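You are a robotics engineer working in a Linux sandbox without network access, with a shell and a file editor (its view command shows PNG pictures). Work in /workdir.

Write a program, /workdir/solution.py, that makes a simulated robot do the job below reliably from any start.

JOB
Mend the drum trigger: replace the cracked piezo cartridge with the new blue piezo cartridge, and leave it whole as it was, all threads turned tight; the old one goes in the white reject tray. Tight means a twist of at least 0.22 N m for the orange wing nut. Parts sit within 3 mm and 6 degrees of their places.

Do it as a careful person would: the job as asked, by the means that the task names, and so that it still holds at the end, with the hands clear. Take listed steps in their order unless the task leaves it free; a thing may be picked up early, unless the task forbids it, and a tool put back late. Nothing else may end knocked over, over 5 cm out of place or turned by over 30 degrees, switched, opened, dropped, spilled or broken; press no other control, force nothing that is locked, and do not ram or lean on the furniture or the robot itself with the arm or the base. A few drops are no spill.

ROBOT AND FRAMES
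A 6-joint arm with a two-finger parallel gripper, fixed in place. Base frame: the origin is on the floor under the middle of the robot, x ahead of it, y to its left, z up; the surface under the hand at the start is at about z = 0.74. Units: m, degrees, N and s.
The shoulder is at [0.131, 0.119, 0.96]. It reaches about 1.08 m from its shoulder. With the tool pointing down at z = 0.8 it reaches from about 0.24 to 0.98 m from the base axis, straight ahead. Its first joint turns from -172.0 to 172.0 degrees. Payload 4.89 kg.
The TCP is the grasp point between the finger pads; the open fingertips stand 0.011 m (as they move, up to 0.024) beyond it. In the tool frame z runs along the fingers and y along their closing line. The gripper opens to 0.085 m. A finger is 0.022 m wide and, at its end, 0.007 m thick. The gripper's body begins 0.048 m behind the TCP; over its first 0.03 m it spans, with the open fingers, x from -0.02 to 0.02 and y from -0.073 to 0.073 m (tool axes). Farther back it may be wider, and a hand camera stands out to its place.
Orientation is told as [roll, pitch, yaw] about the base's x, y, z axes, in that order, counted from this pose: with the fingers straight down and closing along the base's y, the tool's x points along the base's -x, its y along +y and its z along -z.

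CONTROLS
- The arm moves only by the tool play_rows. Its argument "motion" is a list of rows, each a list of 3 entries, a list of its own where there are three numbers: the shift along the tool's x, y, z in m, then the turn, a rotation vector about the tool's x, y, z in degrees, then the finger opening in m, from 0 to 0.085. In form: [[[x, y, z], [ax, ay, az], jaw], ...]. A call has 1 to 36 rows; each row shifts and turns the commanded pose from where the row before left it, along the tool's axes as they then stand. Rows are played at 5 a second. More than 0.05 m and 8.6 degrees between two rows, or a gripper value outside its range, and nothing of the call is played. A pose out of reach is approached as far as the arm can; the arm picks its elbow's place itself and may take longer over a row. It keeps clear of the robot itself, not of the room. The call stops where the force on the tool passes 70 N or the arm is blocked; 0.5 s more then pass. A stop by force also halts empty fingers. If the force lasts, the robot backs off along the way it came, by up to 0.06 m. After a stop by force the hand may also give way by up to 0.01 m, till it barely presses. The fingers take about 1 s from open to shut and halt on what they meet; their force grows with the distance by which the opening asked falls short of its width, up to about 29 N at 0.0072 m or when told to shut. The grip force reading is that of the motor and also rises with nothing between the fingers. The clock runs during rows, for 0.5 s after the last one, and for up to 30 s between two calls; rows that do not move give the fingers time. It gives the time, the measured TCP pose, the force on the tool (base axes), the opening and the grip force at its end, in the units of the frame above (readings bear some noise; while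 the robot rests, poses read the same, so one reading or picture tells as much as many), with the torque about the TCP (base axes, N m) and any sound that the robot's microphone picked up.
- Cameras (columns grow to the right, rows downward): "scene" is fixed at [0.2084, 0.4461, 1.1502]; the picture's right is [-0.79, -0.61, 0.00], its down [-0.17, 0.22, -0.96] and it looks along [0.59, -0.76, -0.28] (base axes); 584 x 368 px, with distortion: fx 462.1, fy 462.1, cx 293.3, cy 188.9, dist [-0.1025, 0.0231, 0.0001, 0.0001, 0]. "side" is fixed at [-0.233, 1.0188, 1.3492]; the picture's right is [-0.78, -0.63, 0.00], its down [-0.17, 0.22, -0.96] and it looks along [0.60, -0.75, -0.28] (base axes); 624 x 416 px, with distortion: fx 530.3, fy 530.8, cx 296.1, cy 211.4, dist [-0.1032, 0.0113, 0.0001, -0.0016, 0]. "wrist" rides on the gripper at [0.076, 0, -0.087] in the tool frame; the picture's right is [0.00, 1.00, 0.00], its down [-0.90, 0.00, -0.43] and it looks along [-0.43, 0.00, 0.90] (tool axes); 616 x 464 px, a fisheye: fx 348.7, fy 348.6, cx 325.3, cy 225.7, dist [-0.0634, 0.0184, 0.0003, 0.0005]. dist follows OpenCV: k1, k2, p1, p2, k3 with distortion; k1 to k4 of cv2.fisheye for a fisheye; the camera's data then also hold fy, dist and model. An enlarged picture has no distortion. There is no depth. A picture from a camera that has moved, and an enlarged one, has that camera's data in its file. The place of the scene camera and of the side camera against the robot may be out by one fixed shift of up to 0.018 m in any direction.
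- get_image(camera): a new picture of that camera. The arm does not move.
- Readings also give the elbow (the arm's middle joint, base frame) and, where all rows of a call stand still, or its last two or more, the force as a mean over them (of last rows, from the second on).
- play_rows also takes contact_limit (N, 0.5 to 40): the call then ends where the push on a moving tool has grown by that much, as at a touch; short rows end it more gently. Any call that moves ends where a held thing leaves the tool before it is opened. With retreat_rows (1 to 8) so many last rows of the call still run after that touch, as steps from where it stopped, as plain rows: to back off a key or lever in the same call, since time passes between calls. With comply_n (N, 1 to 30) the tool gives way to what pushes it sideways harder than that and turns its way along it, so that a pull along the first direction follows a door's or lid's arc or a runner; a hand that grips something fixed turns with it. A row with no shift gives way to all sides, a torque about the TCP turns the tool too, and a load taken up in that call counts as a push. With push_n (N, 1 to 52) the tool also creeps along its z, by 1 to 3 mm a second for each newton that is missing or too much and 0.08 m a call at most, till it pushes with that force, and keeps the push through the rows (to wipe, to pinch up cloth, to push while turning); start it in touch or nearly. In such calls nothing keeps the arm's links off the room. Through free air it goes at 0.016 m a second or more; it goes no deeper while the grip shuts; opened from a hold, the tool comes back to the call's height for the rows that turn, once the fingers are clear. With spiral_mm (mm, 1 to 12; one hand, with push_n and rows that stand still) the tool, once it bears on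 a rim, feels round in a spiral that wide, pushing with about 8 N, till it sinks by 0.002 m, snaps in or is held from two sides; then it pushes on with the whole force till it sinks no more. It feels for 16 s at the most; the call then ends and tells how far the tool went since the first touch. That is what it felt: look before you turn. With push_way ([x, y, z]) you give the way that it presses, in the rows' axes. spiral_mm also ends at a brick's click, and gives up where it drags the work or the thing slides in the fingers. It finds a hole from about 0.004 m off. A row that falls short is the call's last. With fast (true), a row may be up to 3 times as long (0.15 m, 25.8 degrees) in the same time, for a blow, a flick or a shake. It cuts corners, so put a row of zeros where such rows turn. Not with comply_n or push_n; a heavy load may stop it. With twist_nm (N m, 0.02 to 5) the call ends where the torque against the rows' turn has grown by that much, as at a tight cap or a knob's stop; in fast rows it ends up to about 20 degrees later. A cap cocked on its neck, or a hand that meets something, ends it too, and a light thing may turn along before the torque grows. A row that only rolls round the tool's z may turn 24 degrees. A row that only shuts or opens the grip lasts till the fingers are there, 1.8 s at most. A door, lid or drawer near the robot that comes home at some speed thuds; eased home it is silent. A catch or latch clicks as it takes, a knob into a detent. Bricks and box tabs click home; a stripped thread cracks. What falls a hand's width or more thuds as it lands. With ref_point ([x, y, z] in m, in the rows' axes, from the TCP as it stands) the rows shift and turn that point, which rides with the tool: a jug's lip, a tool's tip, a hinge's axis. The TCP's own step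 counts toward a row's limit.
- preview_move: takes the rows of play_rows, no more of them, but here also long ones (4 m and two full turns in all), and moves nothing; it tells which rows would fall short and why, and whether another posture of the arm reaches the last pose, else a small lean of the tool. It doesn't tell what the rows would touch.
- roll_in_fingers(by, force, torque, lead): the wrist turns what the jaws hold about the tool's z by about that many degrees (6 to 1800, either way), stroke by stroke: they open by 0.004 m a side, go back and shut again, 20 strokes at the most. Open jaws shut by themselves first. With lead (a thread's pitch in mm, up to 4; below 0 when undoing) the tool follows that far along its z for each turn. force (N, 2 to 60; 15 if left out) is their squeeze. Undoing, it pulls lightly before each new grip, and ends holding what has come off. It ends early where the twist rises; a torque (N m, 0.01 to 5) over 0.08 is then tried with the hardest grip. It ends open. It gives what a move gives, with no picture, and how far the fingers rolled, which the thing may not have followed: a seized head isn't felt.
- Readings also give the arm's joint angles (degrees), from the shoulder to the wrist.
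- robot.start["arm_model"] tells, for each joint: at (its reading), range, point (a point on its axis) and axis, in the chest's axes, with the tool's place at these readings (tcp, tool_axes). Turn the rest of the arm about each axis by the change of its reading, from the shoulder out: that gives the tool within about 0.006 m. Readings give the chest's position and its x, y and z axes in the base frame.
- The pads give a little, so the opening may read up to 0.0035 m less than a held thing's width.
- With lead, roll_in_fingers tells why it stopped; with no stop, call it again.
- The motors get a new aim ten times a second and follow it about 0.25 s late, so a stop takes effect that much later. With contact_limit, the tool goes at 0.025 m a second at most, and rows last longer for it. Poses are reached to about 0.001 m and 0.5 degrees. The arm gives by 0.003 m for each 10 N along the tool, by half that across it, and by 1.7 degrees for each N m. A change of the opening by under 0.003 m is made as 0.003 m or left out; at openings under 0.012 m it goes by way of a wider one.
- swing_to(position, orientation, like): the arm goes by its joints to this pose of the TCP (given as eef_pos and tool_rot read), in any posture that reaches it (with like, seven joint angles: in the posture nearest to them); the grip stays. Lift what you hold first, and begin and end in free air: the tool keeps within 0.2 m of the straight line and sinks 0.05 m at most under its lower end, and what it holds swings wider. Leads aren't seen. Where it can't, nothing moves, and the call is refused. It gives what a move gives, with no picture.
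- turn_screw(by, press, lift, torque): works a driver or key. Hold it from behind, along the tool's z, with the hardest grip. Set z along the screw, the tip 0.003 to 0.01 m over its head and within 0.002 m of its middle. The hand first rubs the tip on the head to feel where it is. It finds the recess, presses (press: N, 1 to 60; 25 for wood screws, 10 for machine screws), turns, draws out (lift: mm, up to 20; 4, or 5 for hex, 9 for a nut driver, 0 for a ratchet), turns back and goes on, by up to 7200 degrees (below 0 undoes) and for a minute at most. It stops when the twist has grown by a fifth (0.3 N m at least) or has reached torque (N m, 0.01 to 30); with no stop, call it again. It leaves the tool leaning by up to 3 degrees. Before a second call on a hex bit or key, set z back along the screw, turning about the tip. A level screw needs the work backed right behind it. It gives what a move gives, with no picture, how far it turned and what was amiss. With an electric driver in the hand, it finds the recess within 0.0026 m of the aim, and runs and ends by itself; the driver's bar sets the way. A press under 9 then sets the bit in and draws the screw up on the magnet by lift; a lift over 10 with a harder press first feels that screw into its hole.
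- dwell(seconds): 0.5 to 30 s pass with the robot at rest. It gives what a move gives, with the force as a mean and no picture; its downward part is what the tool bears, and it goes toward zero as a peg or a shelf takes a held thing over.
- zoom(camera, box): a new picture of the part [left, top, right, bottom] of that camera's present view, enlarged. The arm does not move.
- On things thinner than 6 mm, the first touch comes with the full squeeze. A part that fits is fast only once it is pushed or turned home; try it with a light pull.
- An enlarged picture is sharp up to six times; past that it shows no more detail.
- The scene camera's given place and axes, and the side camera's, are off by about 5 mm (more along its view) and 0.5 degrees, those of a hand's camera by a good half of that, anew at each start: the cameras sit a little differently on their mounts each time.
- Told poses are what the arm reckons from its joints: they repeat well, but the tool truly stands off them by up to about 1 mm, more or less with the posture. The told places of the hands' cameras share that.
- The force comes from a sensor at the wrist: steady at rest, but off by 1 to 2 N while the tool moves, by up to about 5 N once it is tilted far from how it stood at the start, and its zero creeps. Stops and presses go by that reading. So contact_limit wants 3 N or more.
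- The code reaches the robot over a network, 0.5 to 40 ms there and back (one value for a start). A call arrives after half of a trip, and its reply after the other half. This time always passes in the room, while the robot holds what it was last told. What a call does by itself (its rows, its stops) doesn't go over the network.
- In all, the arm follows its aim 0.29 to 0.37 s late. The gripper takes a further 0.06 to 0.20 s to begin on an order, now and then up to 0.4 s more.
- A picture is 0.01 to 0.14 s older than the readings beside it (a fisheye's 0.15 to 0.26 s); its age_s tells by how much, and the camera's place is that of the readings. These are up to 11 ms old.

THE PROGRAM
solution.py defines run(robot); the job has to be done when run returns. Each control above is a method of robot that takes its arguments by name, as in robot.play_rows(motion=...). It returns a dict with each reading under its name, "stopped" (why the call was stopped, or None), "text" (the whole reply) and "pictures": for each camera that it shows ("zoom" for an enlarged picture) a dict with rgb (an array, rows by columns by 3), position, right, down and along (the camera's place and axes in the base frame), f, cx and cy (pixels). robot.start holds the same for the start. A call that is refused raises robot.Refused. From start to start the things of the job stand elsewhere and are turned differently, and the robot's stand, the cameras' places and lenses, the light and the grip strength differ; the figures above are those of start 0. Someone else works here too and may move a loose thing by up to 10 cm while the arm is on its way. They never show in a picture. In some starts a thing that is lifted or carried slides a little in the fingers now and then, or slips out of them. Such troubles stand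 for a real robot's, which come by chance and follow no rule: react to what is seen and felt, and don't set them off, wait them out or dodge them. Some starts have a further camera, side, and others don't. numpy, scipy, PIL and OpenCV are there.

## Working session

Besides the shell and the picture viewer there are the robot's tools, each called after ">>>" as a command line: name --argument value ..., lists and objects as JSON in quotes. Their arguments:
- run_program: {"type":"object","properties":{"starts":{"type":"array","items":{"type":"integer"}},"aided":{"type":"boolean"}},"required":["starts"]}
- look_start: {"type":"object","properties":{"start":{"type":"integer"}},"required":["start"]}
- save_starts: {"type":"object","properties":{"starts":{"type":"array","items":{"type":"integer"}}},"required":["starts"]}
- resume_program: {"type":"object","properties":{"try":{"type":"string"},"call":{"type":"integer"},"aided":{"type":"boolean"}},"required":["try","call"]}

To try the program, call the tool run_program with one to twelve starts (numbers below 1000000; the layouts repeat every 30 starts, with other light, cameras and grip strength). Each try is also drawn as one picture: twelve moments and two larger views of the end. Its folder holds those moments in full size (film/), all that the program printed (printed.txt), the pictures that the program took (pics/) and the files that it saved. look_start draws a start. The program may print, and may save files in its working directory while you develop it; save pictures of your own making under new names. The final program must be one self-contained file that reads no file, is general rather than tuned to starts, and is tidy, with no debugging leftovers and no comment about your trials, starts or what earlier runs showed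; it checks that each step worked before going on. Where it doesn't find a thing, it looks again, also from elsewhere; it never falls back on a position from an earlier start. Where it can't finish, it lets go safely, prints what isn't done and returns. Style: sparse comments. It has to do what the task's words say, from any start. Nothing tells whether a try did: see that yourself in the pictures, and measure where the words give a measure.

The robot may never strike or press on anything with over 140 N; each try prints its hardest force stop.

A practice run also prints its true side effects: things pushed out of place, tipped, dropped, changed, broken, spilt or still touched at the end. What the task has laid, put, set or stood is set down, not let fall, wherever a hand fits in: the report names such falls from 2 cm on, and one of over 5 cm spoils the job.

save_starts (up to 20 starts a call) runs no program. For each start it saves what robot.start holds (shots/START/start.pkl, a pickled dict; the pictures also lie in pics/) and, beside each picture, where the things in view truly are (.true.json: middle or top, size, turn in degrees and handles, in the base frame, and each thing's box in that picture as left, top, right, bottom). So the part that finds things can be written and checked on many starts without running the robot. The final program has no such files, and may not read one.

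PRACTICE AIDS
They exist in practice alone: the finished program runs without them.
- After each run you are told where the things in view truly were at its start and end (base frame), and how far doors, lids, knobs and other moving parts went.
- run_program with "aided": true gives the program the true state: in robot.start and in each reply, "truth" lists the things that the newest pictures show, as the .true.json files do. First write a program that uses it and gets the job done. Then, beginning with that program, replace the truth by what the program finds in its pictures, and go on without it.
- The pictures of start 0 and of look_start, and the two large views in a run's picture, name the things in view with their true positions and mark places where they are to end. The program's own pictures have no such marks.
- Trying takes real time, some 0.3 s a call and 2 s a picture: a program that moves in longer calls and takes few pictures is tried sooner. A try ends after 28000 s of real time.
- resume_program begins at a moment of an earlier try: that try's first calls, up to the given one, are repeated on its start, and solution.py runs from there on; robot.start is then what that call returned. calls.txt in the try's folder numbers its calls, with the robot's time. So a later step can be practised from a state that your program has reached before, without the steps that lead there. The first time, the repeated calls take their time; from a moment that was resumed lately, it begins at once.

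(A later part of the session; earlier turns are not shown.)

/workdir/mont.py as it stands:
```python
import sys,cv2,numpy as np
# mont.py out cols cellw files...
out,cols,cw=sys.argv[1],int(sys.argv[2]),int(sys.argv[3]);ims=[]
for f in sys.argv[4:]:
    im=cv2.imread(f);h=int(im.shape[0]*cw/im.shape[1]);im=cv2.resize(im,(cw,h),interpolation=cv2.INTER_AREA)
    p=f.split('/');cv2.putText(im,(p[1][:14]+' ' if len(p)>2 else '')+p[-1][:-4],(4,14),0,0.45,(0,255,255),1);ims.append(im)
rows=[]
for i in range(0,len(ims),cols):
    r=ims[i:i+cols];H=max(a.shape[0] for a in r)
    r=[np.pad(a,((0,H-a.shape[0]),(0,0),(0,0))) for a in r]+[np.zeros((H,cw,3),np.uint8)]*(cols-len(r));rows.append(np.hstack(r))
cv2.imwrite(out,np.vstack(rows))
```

View /workdir/v/end4805.png

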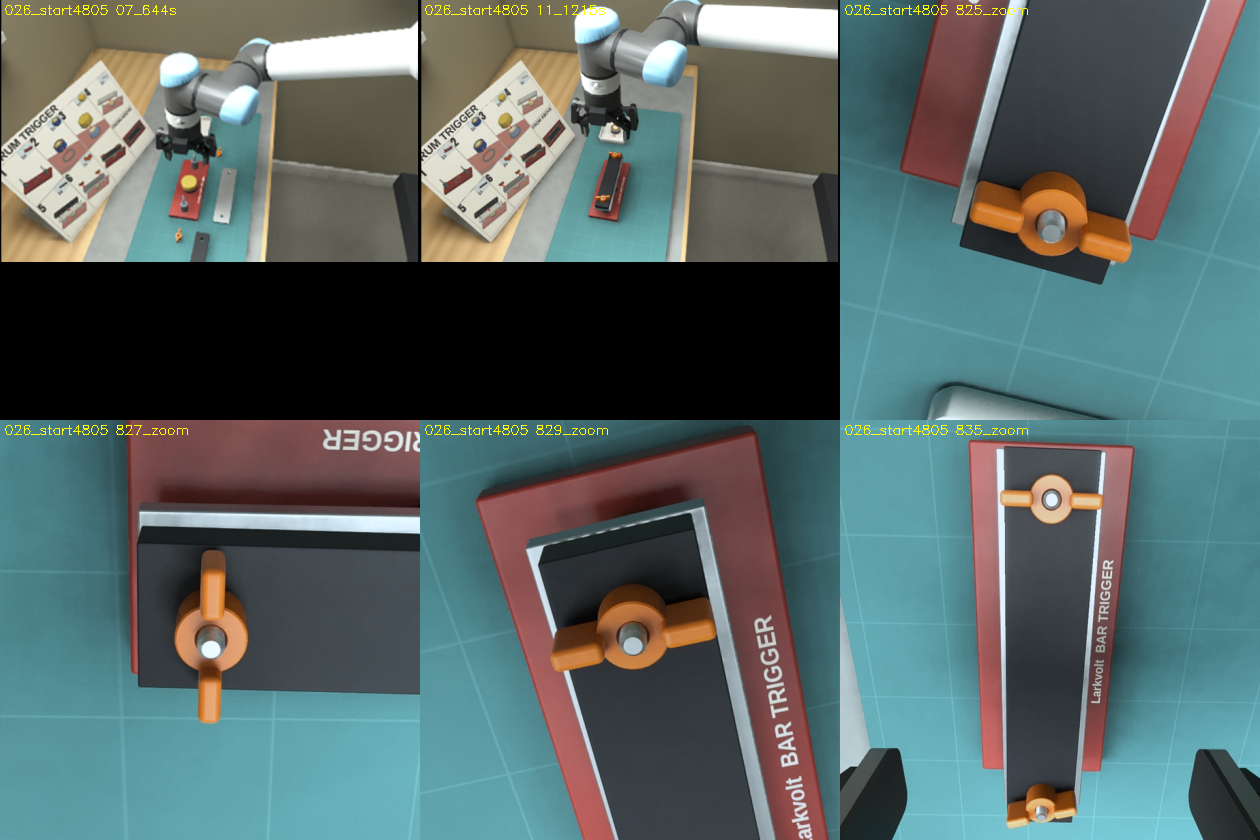

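View /workdir/runs/026_start4809/film.png

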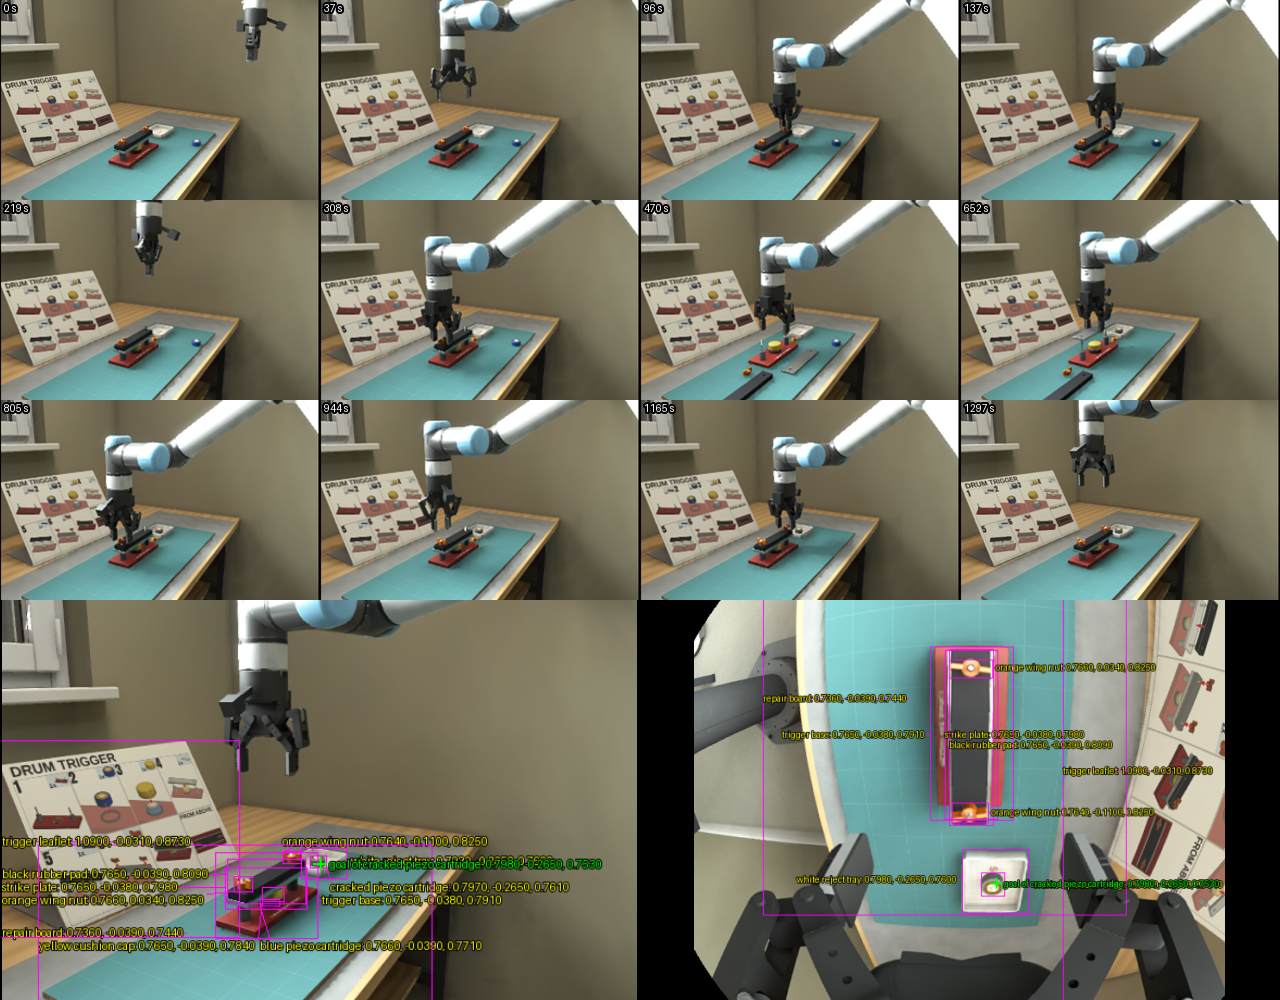

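>>> run_program --starts '[4810,4811,4812,4813,4814,4815,4816,4817,4818,4819]'

```text
start 4810: the program ran to its end; ended at 1183 s after 769 calls; force stops 0; side effects: none; picture: runs/027_start4810/film.png
truly, at the start (base frame, m): blue piezo cartridge middle [0.573, -0.166, 0.757], turned 174.0 degrees; yellow cushion cap middle [0.665, 0.06, 0.784], turned -90.0 degrees; strike plate middle [0.665, 0.06, 0.798], turned -90.0 degrees; black rubber pad middle [0.665, 0.06, 0.809], turned -90.0 degrees; orange wing nut middle [0.665, 0.132, 0.825], turned -90.0 degrees; orange wing nut middle [0.665, -0.012, 0.825], turned -90.0 degrees; cracked piezo cartridge middle [0.665, 0.06, 0.771], turned -90.0 degrees; scrap top [0.695, -0.165, 0.753], turned -90.0 degrees; repair board middle [0.635, 0.06, 0.744], turned -90.0 degrees; trigger base middle [0.665, 0.06, 0.791], turned -90.0 degrees
truly, at the end (base frame, m): blue piezo cartridge middle [0.664, 0.061, 0.771], turned 173.0 degrees; yellow cushion cap middle [0.664, 0.06, 0.784], turned -91.0 degrees; strike plate middle [0.663, 0.062, 0.798], turned -91.0 degrees; black rubber pad middle [0.663, 0.061, 0.809], turned -91.0 degrees; orange wing nut middle [0.664, 0.133, 0.825], turned 12.0 degrees; orange wing nut middle [0.662, -0.011, 0.825], turned -1.0 degrees; cracked piezo cartridge middle [0.696, -0.165, 0.761], turned -90.0 degrees; scrap top [0.695, -0.164, 0.753], turned -90.0 degrees; trigger base middle [0.663, 0.061, 0.791], turned -91.0 degrees; repair board middle [0.635, 0.061, 0.744], turned -90.0 degrees; white reject tray middle [0.695, -0.164, 0.76], turned -90.0 degrees; trigger leaflet middle [0.98, 0.055, 0.873], turned -98.0 degrees
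truly, parts that move: brown carton back bottom flap turns from 90 (shut) to 0 (open) degrees: 0 at the start, 0 to 0 on the way, 0 at the end
The first wing nut is tightened to 0.43 N m.
The second wing nut is tightened to 0.56 N m.
The trigger is mended and the cracked cartridge is in the tray.

start 4811: the program ran to its end; ended at 1192 s after 787 calls; force stops 0; side effects: none; picture: runs/027_start4811/film.png
truly, at the start (base frame, m): blue piezo cartridge middle [0.583, -0.28, 0.757], turned -50.0 degrees; yellow cushion cap middle [0.665, -0.04, 0.784], turned -90.0 degrees; strike plate middle [0.665, -0.04, 0.798], turned -90.0 degrees; black rubber pad middle [0.665, -0.04, 0.809], turned -90.0 degrees; orange wing nut middle [0.665, 0.032, 0.825], turned -90.0 degrees; orange wing nut middle [0.665, -0.112, 0.825], turned -90.0 degrees; cracked piezo cartridge middle [0.665, -0.04, 0.771], turned -90.0 degrees; scrap top [0.695, -0.265, 0.753], turned -90.0 degrees; trigger base middle [0.665, -0.04, 0.791], turned -90.0 degrees; repair board middle [0.635, -0.04, 0.744], turned -90.0 degrees
truly, at the end (base frame, m): blue piezo cartridge middle [0.661, -0.04, 0.771], turned -51.0 degrees; yellow cushion cap middle [0.661, -0.04, 0.784], turned -90.0 degrees; strike plate middle [0.661, -0.041, 0.798], turned -91.0 degrees; black rubber pad middle [0.661, -0.041, 0.809], turned -91.0 degrees; orange wing nut middle [0.662, 0.032, 0.825], turned -7.0 degrees; orange wing nut middle [0.66, -0.112, 0.825], turned 1.0 degrees; cracked piezo cartridge middle [0.695, -0.267, 0.761], turned -90.0 degrees; scrap top [0.695, -0.265, 0.753], turned -90.0 degrees; trigger base middle [0.661, -0.04, 0.791], turned -91.0 degrees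; repair board middle [0.635, -0.04, 0.744], turned -90.0 degrees; white reject tray middle [0.695, -0.265, 0.76], turned -90.0 degrees; trigger leaflet middle [1.006, -0.013, 0.873], turned -85.0 degrees
truly, parts that move: brown carton left bottom flap turns from 90 (shut) to 0 (open) degrees: 0 at the start, 0 to 0 on the way, 0 at the end; brown carton front bottom flap turns from 90 (shut) to 0 (open) degrees: 0 at the start, 0 to 0 on the way, 0 at the end; brown carton back bottom flap turns from 90 (shut) to 0 (open) degrees: 0 at the start, 0 to 0 on the way, 0 at the end
The first wing nut is tightened to 0.48 N m.
The second wing nut is tightened to 0.47 N m.
The trigger is mended and the cracked cartridge is in the tray.

start 4812: the program ran to its end; ended at 1197 s after 779 calls; force stops 0; side effects: none; picture: runs/027_start4812/film.png
truly, at the start (base frame, m): blue piezo cartridge middle [0.667, -0.279, 0.757], turned -94.0 degrees; yellow cushion cap middle [0.815, -0.04, 0.784], turned -90.0 degrees; strike plate middle [0.815, -0.04, 0.798], turned -90.0 degrees; black rubber pad middle [0.815, -0.04, 0.809], turned -90.0 degrees; orange wing nut middle [0.815, 0.032, 0.825], turned -90.0 degrees; orange wing nut middle [0.815, -0.112, 0.825], turned -90.0 degrees; cracked piezo cartridge middle [0.815, -0.04, 0.771], turned -90.0 degrees; scrap top [0.845, -0.265, 0.753], turned -90.0 degrees
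truly, at the end (base frame, m): blue piezo cartridge middle [0.815, -0.041, 0.771], turned -94.0 degrees; yellow cushion cap middle [0.816, -0.041, 0.784], turned -89.0 degrees; strike plate middle [0.816, -0.041, 0.798], turned -91.0 degrees; black rubber pad middle [0.815, -0.04, 0.809], turned -90.0 degrees; orange wing nut middle [0.816, 0.032, 0.825], turned 5.0 degrees; orange wing nut middle [0.815, -0.112, 0.825], turned 6.0 degrees; cracked piezo cartridge middle [0.845, -0.267, 0.761], turned -90.0 degrees; scrap top [0.846, -0.265, 0.753], turned -90.0 degrees; trigger base middle [0.815, -0.04, 0.791], turned -91.0 degrees; repair board middle [0.786, -0.04, 0.744], turned -90.0 degrees; white reject tray middle [0.846, -0.265, 0.76], turned -90.0 degrees; trigger leaflet middle [1.112, -0.063, 0.873], turned -103.0 degrees
truly, parts that move: brown carton left bottom flap turns from 90 (shut) to 0 (open) degrees: 0 at the start, 0 to 0 on the way, 0 at the end; brown carton front bottom flap turns from 90 (shut) to 0 (open) degrees: 0 at the start, 0 to 0 on the way, 0 at the end; brown carton back bottom flap turns from 90 (shut) to 0 (open) degrees: 0 at the start, 0 to 0 on the way, 0 at the end
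The first wing nut is tightened to 0.44 N m.
The second wing nut is tightened to 0.52 N m.
The trigger is mended and the cracked cartridge is in the tray.

start 4813: the program ran to its end; ended at 1204 s after 760 calls; force stops 0; side effects: none; picture: runs/027_start4813/film.png
truly, at the start (base frame, m): blue piezo cartridge middle [0.54, -0.2, 0.757], turned -138.0 degrees; yellow cushion cap middle [0.715, -0.09, 0.784], turned -90.0 degrees; strike plate middle [0.715, -0.09, 0.798], turned -90.0 degrees; black rubber pad middle [0.715, -0.09, 0.809], turned -90.0 degrees; orange wing nut middle [0.715, -0.018, 0.825], turned -90.0 degrees; orange wing nut middle [0.716, -0.162, 0.825], turned -90.0 degrees; scrap top [0.745, -0.315, 0.753], turned -90.0 degrees; repair board middle [0.685, -0.09, 0.744], turned -90.0 degrees; trigger base middle [0.715, -0.09, 0.791], turned -90.0 degrees
truly, at the end (base frame, m): blue piezo cartridge middle [0.714, -0.089, 0.771], turned -140.0 degrees; yellow cushion cap middle [0.715, -0.089, 0.784], turned -90.0 degrees; strike plate middle [0.714, -0.089, 0.798], turned -91.0 degrees; black rubber pad middle [0.714, -0.088, 0.809], turned -91.0 degrees; orange wing nut middle [0.716, -0.016, 0.825], turned 4.0 degrees; orange wing nut middle [0.712, -0.16, 0.825], turned 7.0 degrees; cracked piezo cartridge middle [0.746, -0.314, 0.761], turned -90.0 degrees; scrap top [0.745, -0.314, 0.753], turned -90.0 degrees; trigger base middle [0.714, -0.088, 0.791], turned -91.0 degrees; repair board middle [0.685, -0.089, 0.744], turned -90.0 degrees; white reject tray middle [0.745, -0.314, 0.76], turned -90.0 degrees; trigger leaflet middle [1.031, -0.117, 0.873], turned -73.0 degrees
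truly, parts that move: brown carton left bottom flap turns from 90 (shut) to 0 (open) degrees: 0 at the start, 0 to 0 on the way, 0 at the end; brown carton front bottom flap turns from 90 (shut) to 0 (open) degrees: 0 at the start, 0 to 0 on the way, 0 at the end; brown carton back bottom flap turns from 90 (shut) to 0 (open) degrees: 0 at the start, 0 to 0 on the way, 0 at the end
The first wing nut is tightened to 0.39 N m.
The second wing nut is tightened to 0.43 N m.
The trigger is mended and the cracked cartridge is in the tray.

start 4814: the program ran to its end; ended at 1260 s after 797 calls; force stops 0; side effects: none; picture: runs/027_start4814/film.png
truly, at the start (base frame, m): blue piezo cartridge middle [0.549, -0.167, 0.757], turned 122.0 degrees; yellow cushion cap middle [0.715, -0.04, 0.784], turned -90.0 degrees; strike plate middle [0.715, -0.04, 0.798], turned -90.0 degrees; black rubber pad middle [0.715, -0.04, 0.809], turned -90.0 degrees; orange wing nut middle [0.715, 0.032, 0.825], turned -90.0 degrees; orange wing nut middle [0.715, -0.112, 0.825], turned -90.0 degrees; cracked piezo cartridge middle [0.715, -0.04, 0.771], turned -90.0 degrees; scrap top [0.745, -0.265, 0.753], turned -90.0 degrees
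truly, at the end (base frame, m): blue piezo cartridge middle [0.715, -0.038, 0.771], turned 122.0 degrees; yellow cushion cap middle [0.715, -0.038, 0.784], turned -92.0 degrees; strike plate middle [0.715, -0.038, 0.798], turned -90.0 degrees; black rubber pad middle [0.716, -0.038, 0.809], turned -90.0 degrees; orange wing nut middle [0.716, 0.034, 0.825], turned 6.0 degrees; orange wing nut middle [0.715, -0.11, 0.825], turned 10.0 degrees; cracked piezo cartridge middle [0.744, -0.268, 0.761], turned 34.0 degrees; scrap top [0.746, -0.264, 0.753], turned -90.0 degrees; trigger base middle [0.715, -0.038, 0.791], turned -90.0 degrees; repair board middle [0.686, -0.039, 0.744], turned -90.0 degrees; white reject tray middle [0.746, -0.264, 0.76], turned -90.0 degrees; trigger leaflet middle [1.025, -0.031, 0.873], turned -77.0 degrees
truly, parts that move: brown carton back bottom flap turns from 90 (shut) to 0 (open) degrees: 0 at the start, 0 to 0 on the way, 0 at the end; brown carton back wall turns from 90 (shut) to 0 (open) degrees: 178 at the start, 178 to 178 on the way, 178 at the end
Setback in remove cracked cartridge - it slipped out of the fingers
The first wing nut is tightened to 0.48 N m.
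The second wing nut is tightened to 0.43 N m.
The trigger is mended and the cracked cartridge is in the tray.

start 4815: the program ran to its end; ended at 1179 s after 770 calls; force stops 0; side effects: none; picture: runs/027_start4815/film.png
truly, at the start (base frame, m): blue piezo cartridge middle [0.504, -0.263, 0.757], turned -96.0 degrees; yellow cushion cap middle [0.665, -0.09, 0.784], turned -90.0 degrees; strike plate middle [0.665, -0.09, 0.798], turned -90.0 degrees; black rubber pad middle [0.665, -0.09, 0.809], turned -90.0 degrees; orange wing nut middle [0.665, -0.018, 0.825], turned -90.0 degrees; orange wing nut middle [0.665, -0.162, 0.825], turned -90.0 degrees; cracked piezo cartridge middle [0.665, -0.09, 0.771], turned -90.0 degrees; scrap top [0.695, -0.315, 0.753], turned -90.0 degrees
truly, at the end (base frame, m): blue piezo cartridge middle [0.665, -0.09, 0.771], turned -97.0 degrees; yellow cushion cap middle [0.665, -0.091, 0.784], turned -91.0 degrees; strike plate middle [0.665, -0.09, 0.798], turned -91.0 degrees; black rubber pad middle [0.664, -0.09, 0.809], turned -91.0 degrees; orange wing nut middle [0.665, -0.018, 0.825], turned 5.0 degrees; orange wing nut middle [0.664, -0.162, 0.825], turned 12.0 degrees; cracked piezo cartridge middle [0.694, -0.317, 0.761], turned -90.0 degrees; scrap top [0.695, -0.315, 0.753], turned -90.0 degrees; trigger base middle [0.664, -0.09, 0.791], turned -91.0 degrees; repair board middle [0.635, -0.09, 0.744], turned -90.0 degrees; white reject tray middle [0.695, -0.315, 0.76], turned -90.0 degrees; trigger leaflet middle [0.995, -0.117, 0.873], turned -86.0 degrees
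truly, parts that move: brown carton back bottom flap turns from 90 (shut) to 0 (open) degrees: 0 at the start, 0 to 0 on the way, 0 at the end
Setback in install rubber pad - the rubber pad is not where it was
The first wing nut is tightened to 0.49 N m.
The second wing nut is tightened to 0.47 N m.
The trigger is mended and the cracked cartridge is in the tray.

start 4816: the program ran to its end; ended at 1179 s after 757 calls; force stops 0; side effects: none; picture: runs/027_start4816/film.png
truly, at the start (base frame, m): blue piezo cartridge middle [0.502, -0.151, 0.757], turned -14.0 degrees; yellow cushion cap middle [0.665, 0.01, 0.784], turned -90.0 degrees; strike plate middle [0.665, 0.01, 0.798], turned -90.0 degrees; black rubber pad middle [0.665, 0.01, 0.809], turned -90.0 degrees; orange wing nut middle [0.665, 0.082, 0.825], turned -90.0 degrees; orange wing nut middle [0.665, -0.062, 0.825], turned -90.0 degrees; cracked piezo cartridge middle [0.665, 0.01, 0.771], turned -90.0 degrees; scrap top [0.695, -0.215, 0.753], turned -90.0 degrees; white reject tray middle [0.695, -0.215, 0.76], turned -90.0 degrees; trigger base middle [0.665, 0.01, 0.791], turned -90.0 degrees; repair board middle [0.635, 0.01, 0.744], turned -90.0 degrees
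truly, at the end (base frame, m): blue piezo cartridge middle [0.665, 0.01, 0.771], turned -14.0 degrees; yellow cushion cap middle [0.664, 0.01, 0.784], turned -101.0 degrees; strike plate middle [0.664, 0.01, 0.798], turned -90.0 degrees; black rubber pad middle [0.664, 0.01, 0.809], turned -90.0 degrees; orange wing nut middle [0.665, 0.082, 0.825], turned 8.0 degrees; orange wing nut middle [0.663, -0.062, 0.825], turned 1.0 degrees; cracked piezo cartridge middle [0.695, -0.216, 0.761], turned -90.0 degrees; scrap top [0.695, -0.215, 0.753], turned -90.0 degrees; trigger base middle [0.664, 0.01, 0.791], turned -91.0 degrees; repair board middle [0.635, 0.01, 0.744], turned -90.0 degrees; white reject tray middle [0.695, -0.215, 0.76], turned -90.0 degrees; trigger leaflet middle [0.964, 0.018, 0.873], turned -97.0 degrees
truly, parts that move: brown carton left bottom flap turns from 90 (shut) to 0 (open) degrees: 0 at the start, 0 to 0 on the way, 0 at the end; brown carton back bottom flap turns from 90 (shut) to 0 (open) degrees: 0 at the start, 0 to 0 on the way, 0 at the end
The first wing nut is tightened to 0.44 N m.
The second wing nut is tightened to 0.61 N m.
The trigger is mended and the cracked cartridge is in the tray.

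start 4817: the program ran to its end; ended at 1244 s after 794 calls; force stops 0; side effects: none; picture: runs/027_start4817/film.png
truly, at the start (base frame, m): blue piezo cartridge middle [0.669, -0.302, 0.757], turned 119.0 degrees; yellow cushion cap middle [0.815, -0.09, 0.784], turned -90.0 degrees; strike plate middle [0.815, -0.09, 0.798], turned -90.0 degrees; black rubber pad middle [0.815, -0.09, 0.809], turned -90.0 degrees; orange wing nut middle [0.815, -0.018, 0.825], turned -90.0 degrees; orange wing nut middle [0.815, -0.162, 0.825], turned -90.0 degrees; scrap top [0.845, -0.315, 0.753], turned -90.0 degrees; white reject tray middle [0.845, -0.315, 0.76], turned -90.0 degrees
truly, at the end (base frame, m): blue piezo cartridge middle [0.815, -0.09, 0.771], turned 118.0 degrees; yellow cushion cap middle [0.815, -0.091, 0.784], turned -90.0 degrees; strike plate middle [0.815, -0.09, 0.798], turned -90.0 degrees; black rubber pad middle [0.815, -0.09, 0.809], turned -90.0 degrees; orange wing nut middle [0.815, -0.018, 0.825], turned 6.0 degrees; orange wing nut middle [0.815, -0.162, 0.825], turned 10.0 degrees; cracked piezo cartridge middle [0.845, -0.316, 0.761], turned -89.0 degrees; scrap top [0.846, -0.315, 0.753], turned -90.0 degrees; trigger base middle [0.815, -0.09, 0.791], turned -90.0 degrees; repair board middle [0.786, -0.09, 0.744], turned -90.0 degrees; white reject tray middle [0.846, -0.315, 0.76], turned -90.0 degrees; trigger leaflet middle [1.163, -0.068, 0.873], turned -100.0 degrees
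Setback in install rubber pad - it slipped out of the fingers
The first wing nut is tightened to 0.44 N m.
Setback in install second wing nut - the second wing nut is not where it was
The second wing nut is tightened to 0.54 N m.
The trigger is mended and the cracked cartridge is in the tray.

start 4818: the program ran to its end; ended at 1210 s after 776 calls; force stops 0; side effects: none; picture: runs/027_start4818/film.png
truly, at the start (base frame, m): blue piezo cartridge middle [0.504, -0.254, 0.748], turned -48.0 degrees; yellow cushion cap middle [0.715, -0.04, 0.784], turned -90.0 degrees; strike plate middle [0.715, -0.04, 0.798], turned -90.0 degrees; black rubber pad middle [0.715, -0.04, 0.809], turned -90.0 degrees; orange wing nut middle [0.715, 0.032, 0.825], turned -90.0 degrees; orange wing nut middle [0.716, -0.112, 0.825], turned -90.0 degrees; cracked piezo cartridge middle [0.715, -0.04, 0.771], turned -90.0 degrees; scrap top [0.745, -0.265, 0.753], turned -90.0 degrees; trigger base middle [0.715, -0.04, 0.791], turned -90.0 degrees; repair board middle [0.685, -0.04, 0.744], turned -90.0 degrees
truly, at the end (base frame, m): blue piezo cartridge middle [0.714, -0.038, 0.771], turned 11.0 degrees; yellow cushion cap middle [0.714, -0.039, 0.784], turned -93.0 degrees; strike plate middle [0.714, -0.037, 0.798], turned -91.0 degrees; black rubber pad middle [0.714, -0.039, 0.809], turned -91.0 degrees; orange wing nut middle [0.716, 0.034, 0.825], turned 4.0 degrees; orange wing nut middle [0.712, -0.11, 0.825], turned 2.0 degrees; cracked piezo cartridge middle [0.745, -0.264, 0.761], turned -89.0 degrees; scrap top [0.746, -0.264, 0.753], turned -90.0 degrees; trigger base middle [0.714, -0.038, 0.791], turned -91.0 degrees;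 repair board middle [0.686, -0.039, 0.744], turned -90.0 degrees; white reject tray middle [0.746, -0.264, 0.76], turned -90.0 degrees; trigger leaflet middle [1.025, -0.059, 0.873], turned -83.0 degrees
truly, parts that move: brown carton left bottom flap turns from 90 (shut) to 0 (open) degrees: 0 at the start, 0 to 0 on the way, 0 at the end; brown carton front bottom flap turns from 90 (shut) to 0 (open) degrees: 0 at the start, 0 to 0 on the way, 0 at the end; brown carton back bottom flap turns from 90 (shut) to 0 (open) degrees: 0 at the start, 0 to 0 on the way, 0 at the end
The first wing nut is tightened to 0.47 N m.
The second wing nut is tightened to 0.48 N m.
The trigger is mended and the cracked cartridge is in the tray.

start 4819: the program ran to its end; ended at 1285 s after 823 calls; force stops 0; side effects: none; picture: runs/027_start4819/film.png
truly, at the start (base frame, m): blue piezo cartridge middle [0.561, -0.307, 0.757], turned 114.0 degrees; yellow cushion cap middle [0.715, -0.09, 0.784], turned -90.0 degrees; strike plate middle [0.715, -0.09, 0.798], turned -90.0 degrees; black rubber pad middle [0.715, -0.09, 0.809], turned -90.0 degrees; orange wing nut middle [0.715, -0.018, 0.825], turned -90.0 degrees; orange wing nut middle [0.716, -0.162, 0.825], turned -90.0 degrees; cracked piezo cartridge middle [0.715, -0.09, 0.771], turned -90.0 degrees; scrap top [0.745, -0.315, 0.753], turned -90.0 degrees; white reject tray middle [0.745, -0.315, 0.76], turned -90.0 degrees
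truly, at the end (base frame, m): blue piezo cartridge middle [0.711, -0.089, 0.771], turned 113.0 degrees; yellow cushion cap middle [0.712, -0.089, 0.784], turned -93.0 degrees; strike plate middle [0.711, -0.09, 0.798], turned -91.0 degrees; black rubber pad middle [0.711, -0.09, 0.809], turned -91.0 degrees; orange wing nut middle [0.713, -0.017, 0.825], turned -13.0 degrees; orange wing nut middle [0.709, -0.161, 0.825], turned 8.0 degrees; cracked piezo cartridge middle [0.745, -0.316, 0.761], turned -81.0 degrees; scrap top [0.745, -0.314, 0.753], turned -90.0 degrees; trigger base middle [0.711, -0.089, 0.791], turned -92.0 degrees; repair board middle [0.685, -0.089, 0.744], turned -90.0 degrees; white reject tray middle [0.745, -0.314, 0.76], turned -90.0 degrees; trigger leaflet middle [1.045, -0.093, 0.873], turned -85.0 degrees
Setback in install rubber pad - it slipped out of the fingers
Setback in install first wing nut - the fingers met something on their way down
The first wing nut is tightened to 0.56 N m.
The second wing nut is tightened to 0.52 N m.
The trigger is mended and the cracked cartridge is in the tray.
```

View /workdir/runs/027_start4814/film.png

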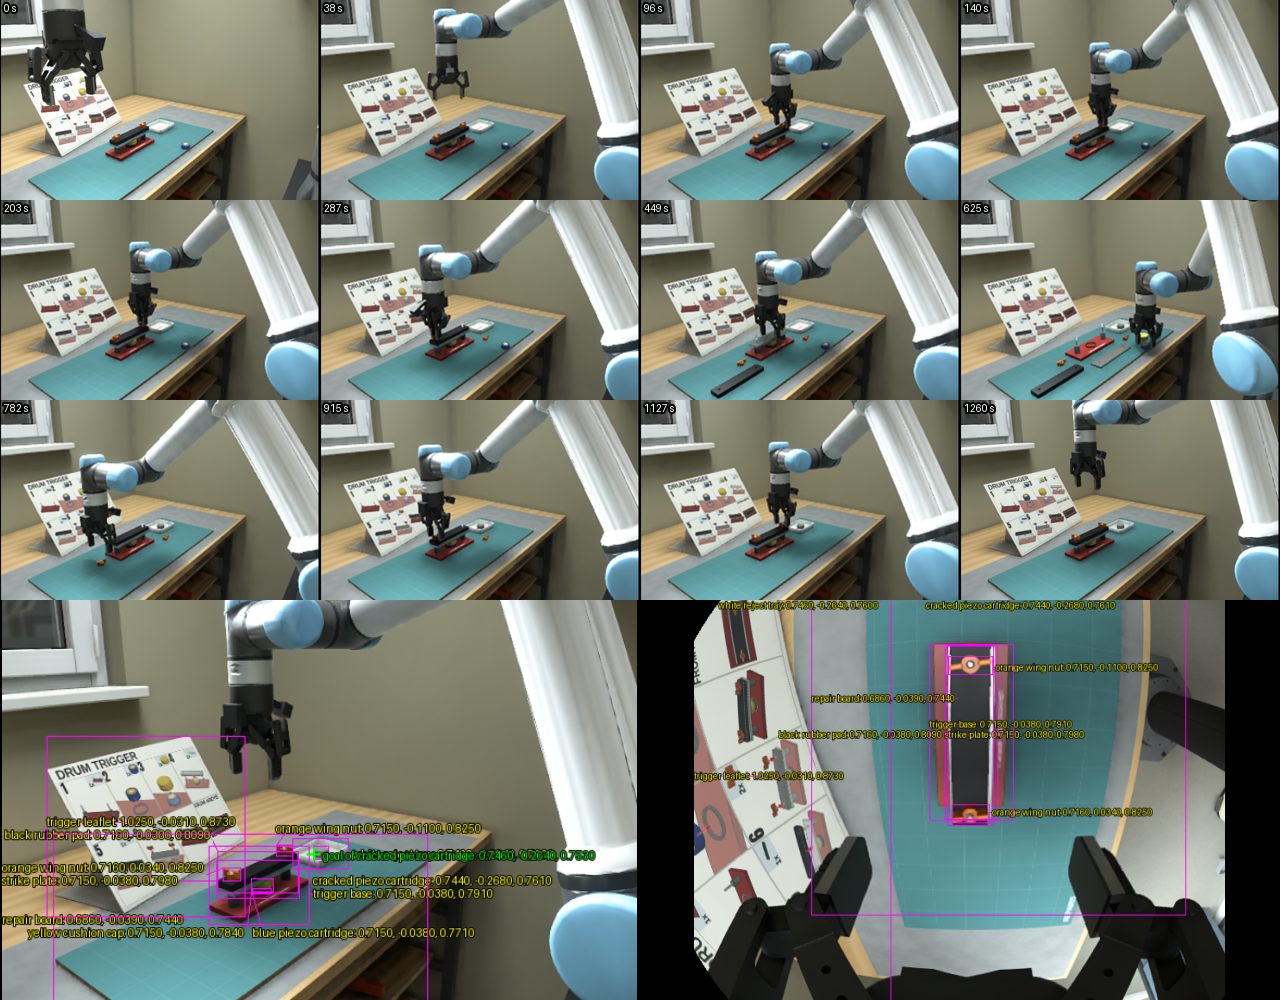

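```bash
cd /workdir; cmp solution.py final_v1.py && cmp solution.py runs/027_start4819/solution.py && echo same; python3 lint.py; grep -n -E "open\(|pickle|truth|import os|sleep" solution.py; grep -n '#' solution.py; python3 mont.py v/ends.png 4 320 runs/027_start481?/film/11_*.png
```

```text
same
undefined [] attrs []
unused [] []
34:# ---------------------------------------------------------------- poses
138:# ---------------------------------------------------------------- arm
243:# ---------------------------------------------------------------- shapes, in mm about each thing's middle
372:# ---------------------------------------------------------------- fitting shapes to pictures
641:# ---------------------------------------------------------------- the bench and the things on it
869:# ---------------------------------------------------------------- choosing grasps and resting places
995:# ---------------------------------------------------------------- moving and looking
1248:# ---------------------------------------------------------------- handling parts
1497:# ---------------------------------------------------------------- the job
```

View /workdir/v/ends.png

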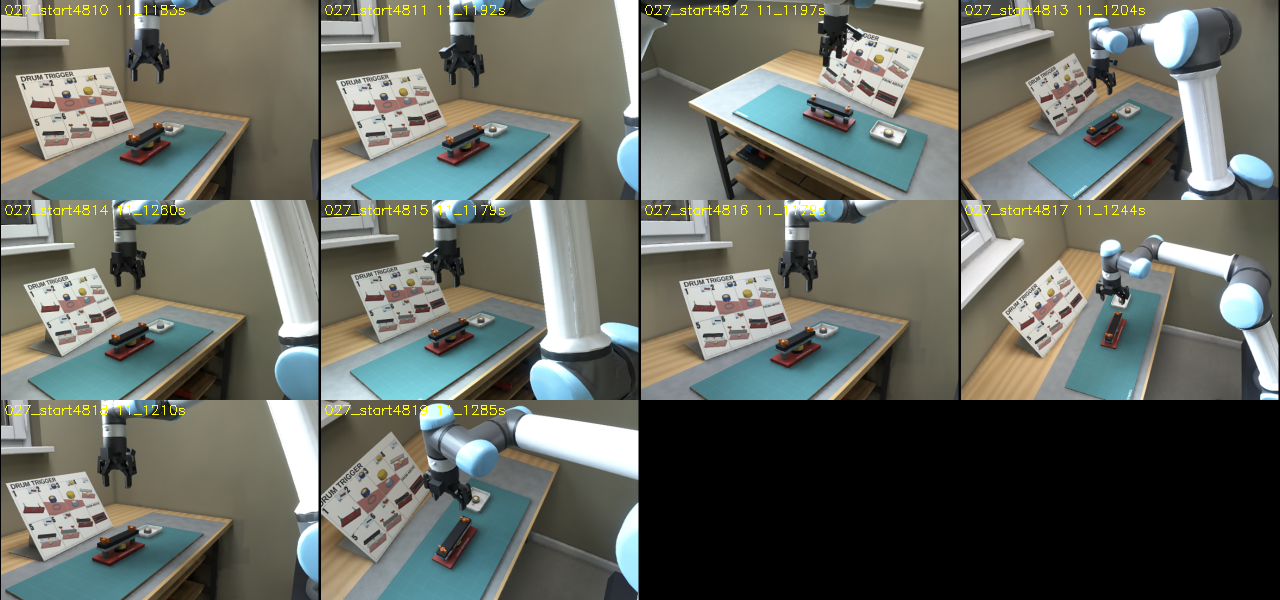

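```bash
cd /workdir; d=runs/027_start4814; awk '$2>515 && $2<625 && ($4=="zoom"||$4=="get_image")' $d/calls.txt | tr '\n' ';'; echo; ls $d/pics/*.png | awk -F'[/_]' '$5>335 && $5<440' | tr '\n' ' '; python3 mont.py v/slip.png 6 215 $(ls $d/pics/*.png | awk -F'[/_]' '$5>335 && $5<440')
```

```text
301 517.2 s zoom;306 523.0 s zoom;314 535.8 s get_image;316 539.2 s zoom;318 542.5 s zoom;320 545.8 s zoom;322 548.8 s zoom;326 558.3 s zoom;329 562.7 s zoom;331 564.2 s zoom;334 570.4 s zoom;342 583.1 s get_image;344 587.4 s zoom;346 590.8 s zoom;348 594.0 s zoom;350 601.1 s zoom;352 604.4 s zoom;354 607.7 s zoom;356 611.7 s zoom;359 616.1 s zoom;362 620.4 s zoom;
runs/027_start4814/pics/336_zoom.png runs/027_start4814/pics/337_zoom.png runs/027_start4814/pics/340_zoom.png runs/027_start4814/pics/343_zoom.png runs/027_start4814/pics/348_zoom.png runs/027_start4814/pics/357_wrist.png runs/027_start4814/pics/359_zoom.png runs/027_start4814/pics/361_zoom.png runs/027_start4814/pics/363_zoom.png runs/027_start4814/pics/365_zoom.png runs/027_start4814/pics/369_zoom.png runs/027_start4814/pics/373_zoom.png runs/027_start4814/pics/375_zoom.png runs/027_start4814/pics/378_zoom.png runs/027_start4814/pics/386_wrist.png runs/027_start4814/pics/388_zoom.png runs/027_start4814/pics/390_zoom.png runs/027_start4814/pics/393_zoom.png runs/027_start4814/pics/395_zoom.png runs/027_start4814/pics/397_zoom.png runs/027_start4814/pics/399_zoom.png runs/027_start4814/pics/401_zoom.png runs/027_start4814/pics/404_zoom.png runs/027_start4814/pics/407_zoom.png runs/027_start4814/pics/414_zoom.png runs/027_start4814/pics/417_zoom.png runs/027_start4814/pics/418_zoom.png runs/027_start4814/pics/424_zoom.png runs/027_start4814/pics/428_wrist.png runs/027_start4814/pics/430_zoom.png runs/027_start4814/pics/431_zoom.png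 runs/027_start4814/pics/434_zoom.png runs/027_start4814/pics/438_zoom.png 
```

View /workdir/v/slip.png

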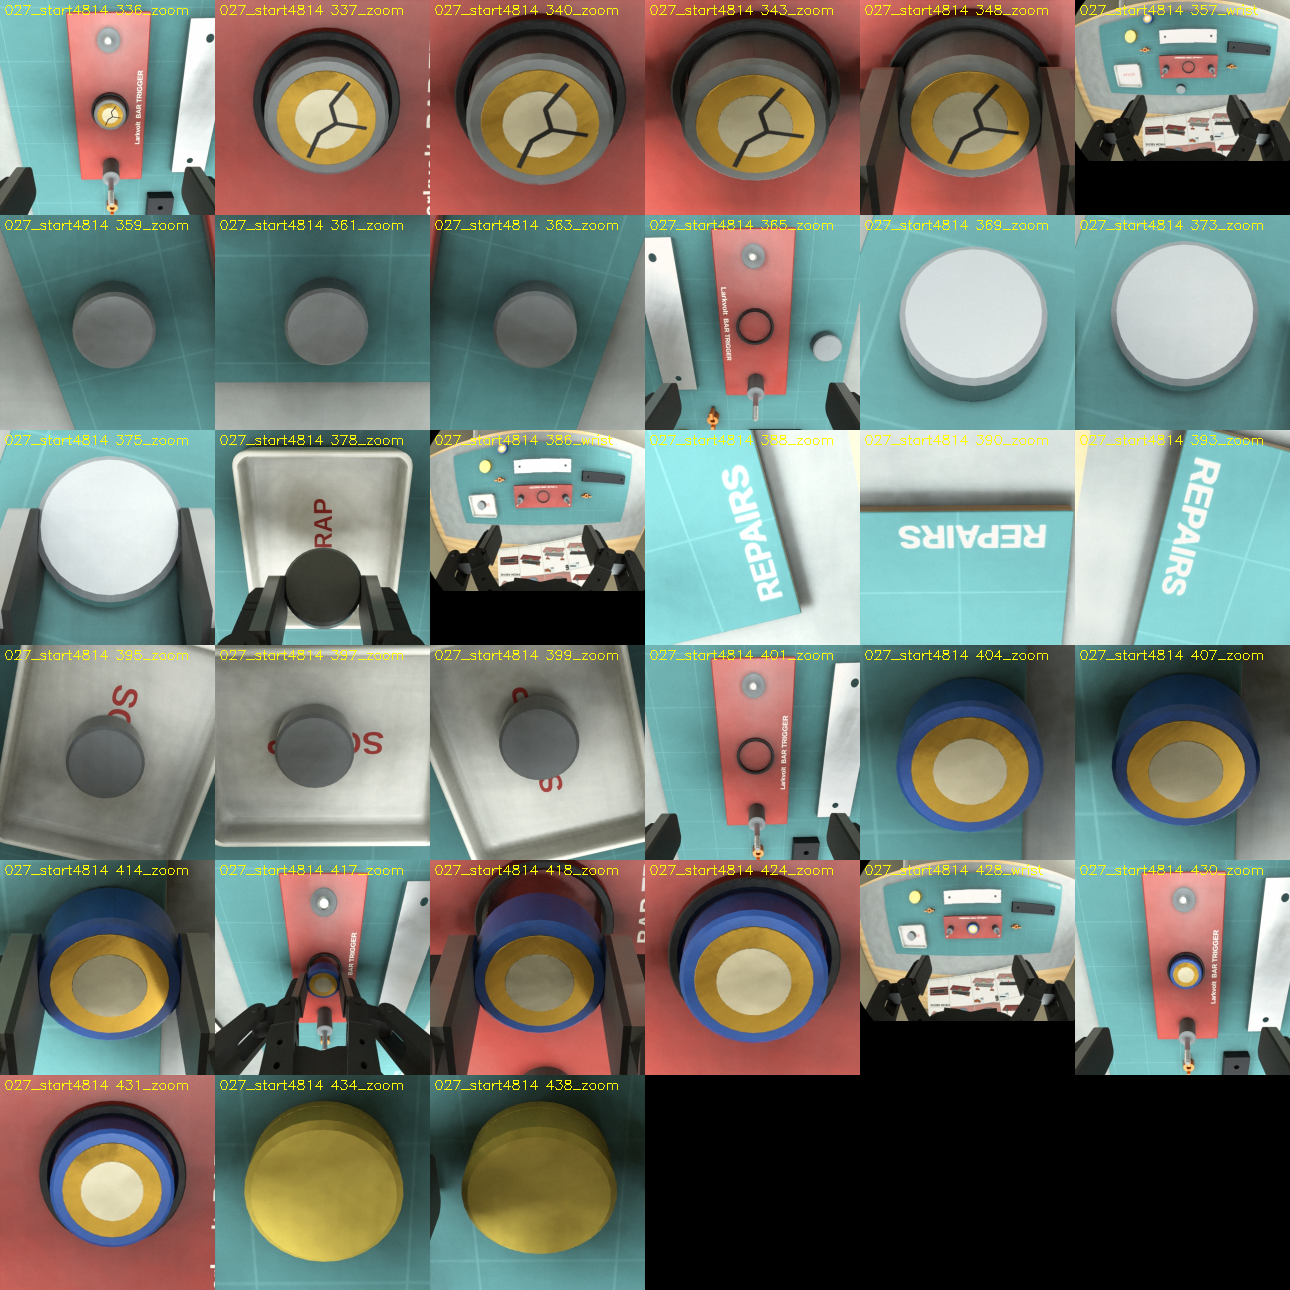

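```bash
cd /workdir; grep -H -v -E 'tightened|is mended' runs/02[267]_start*/printed.txt | sed 's#runs/##; s#/printed.txt##'; cat runs/02[267]_start*/printed.txt | grep -c 'is mended'; cat runs/02[267]_start*/printed.txt | grep -o '0\.[0-9]* N m' | sort | sed -n '1p;$p'; cmp solution.py final_v1.py && echo final in place
```

```text
022_start20:Setback in install cushion cap - the cushion cap is not where it was
022_start23:Setback in install rubber pad - the fingers met something on their way down
022_start25:Setback in install rubber pad - it slipped out of the fingers
022_start27:Setback in remove second wing nut - it slipped out of the fingers
022_start27:Setback in remove strike plate - it slipped out of the fingers
022_start28:Setback in install strike plate - the strike plate is not where it was
026_start4803:Setback in install new cartridge - the fingers met something on their way down
026_start4805:Setback in install cushion cap - the cushion cap is not where it was
026_start4809:Setback in remove second wing nut - it slipped out of the fingers
027_start4814:Setback in remove cracked cartridge - it slipped out of the fingers
027_start4815:Setback in install rubber pad - the rubber pad is not where it was
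027_start4817:Setback in install rubber pad - it slipped out of the fingers
027_start4817:Setback in install second wing nut - the second wing nut is not where it was
027_start4819:Setback in install rubber pad - it slipped out of the fingers
027_start4819:Setback in install first wing nut - the fingers met something on their way down
30
0.33 N m
0.61 N m
final in place
```

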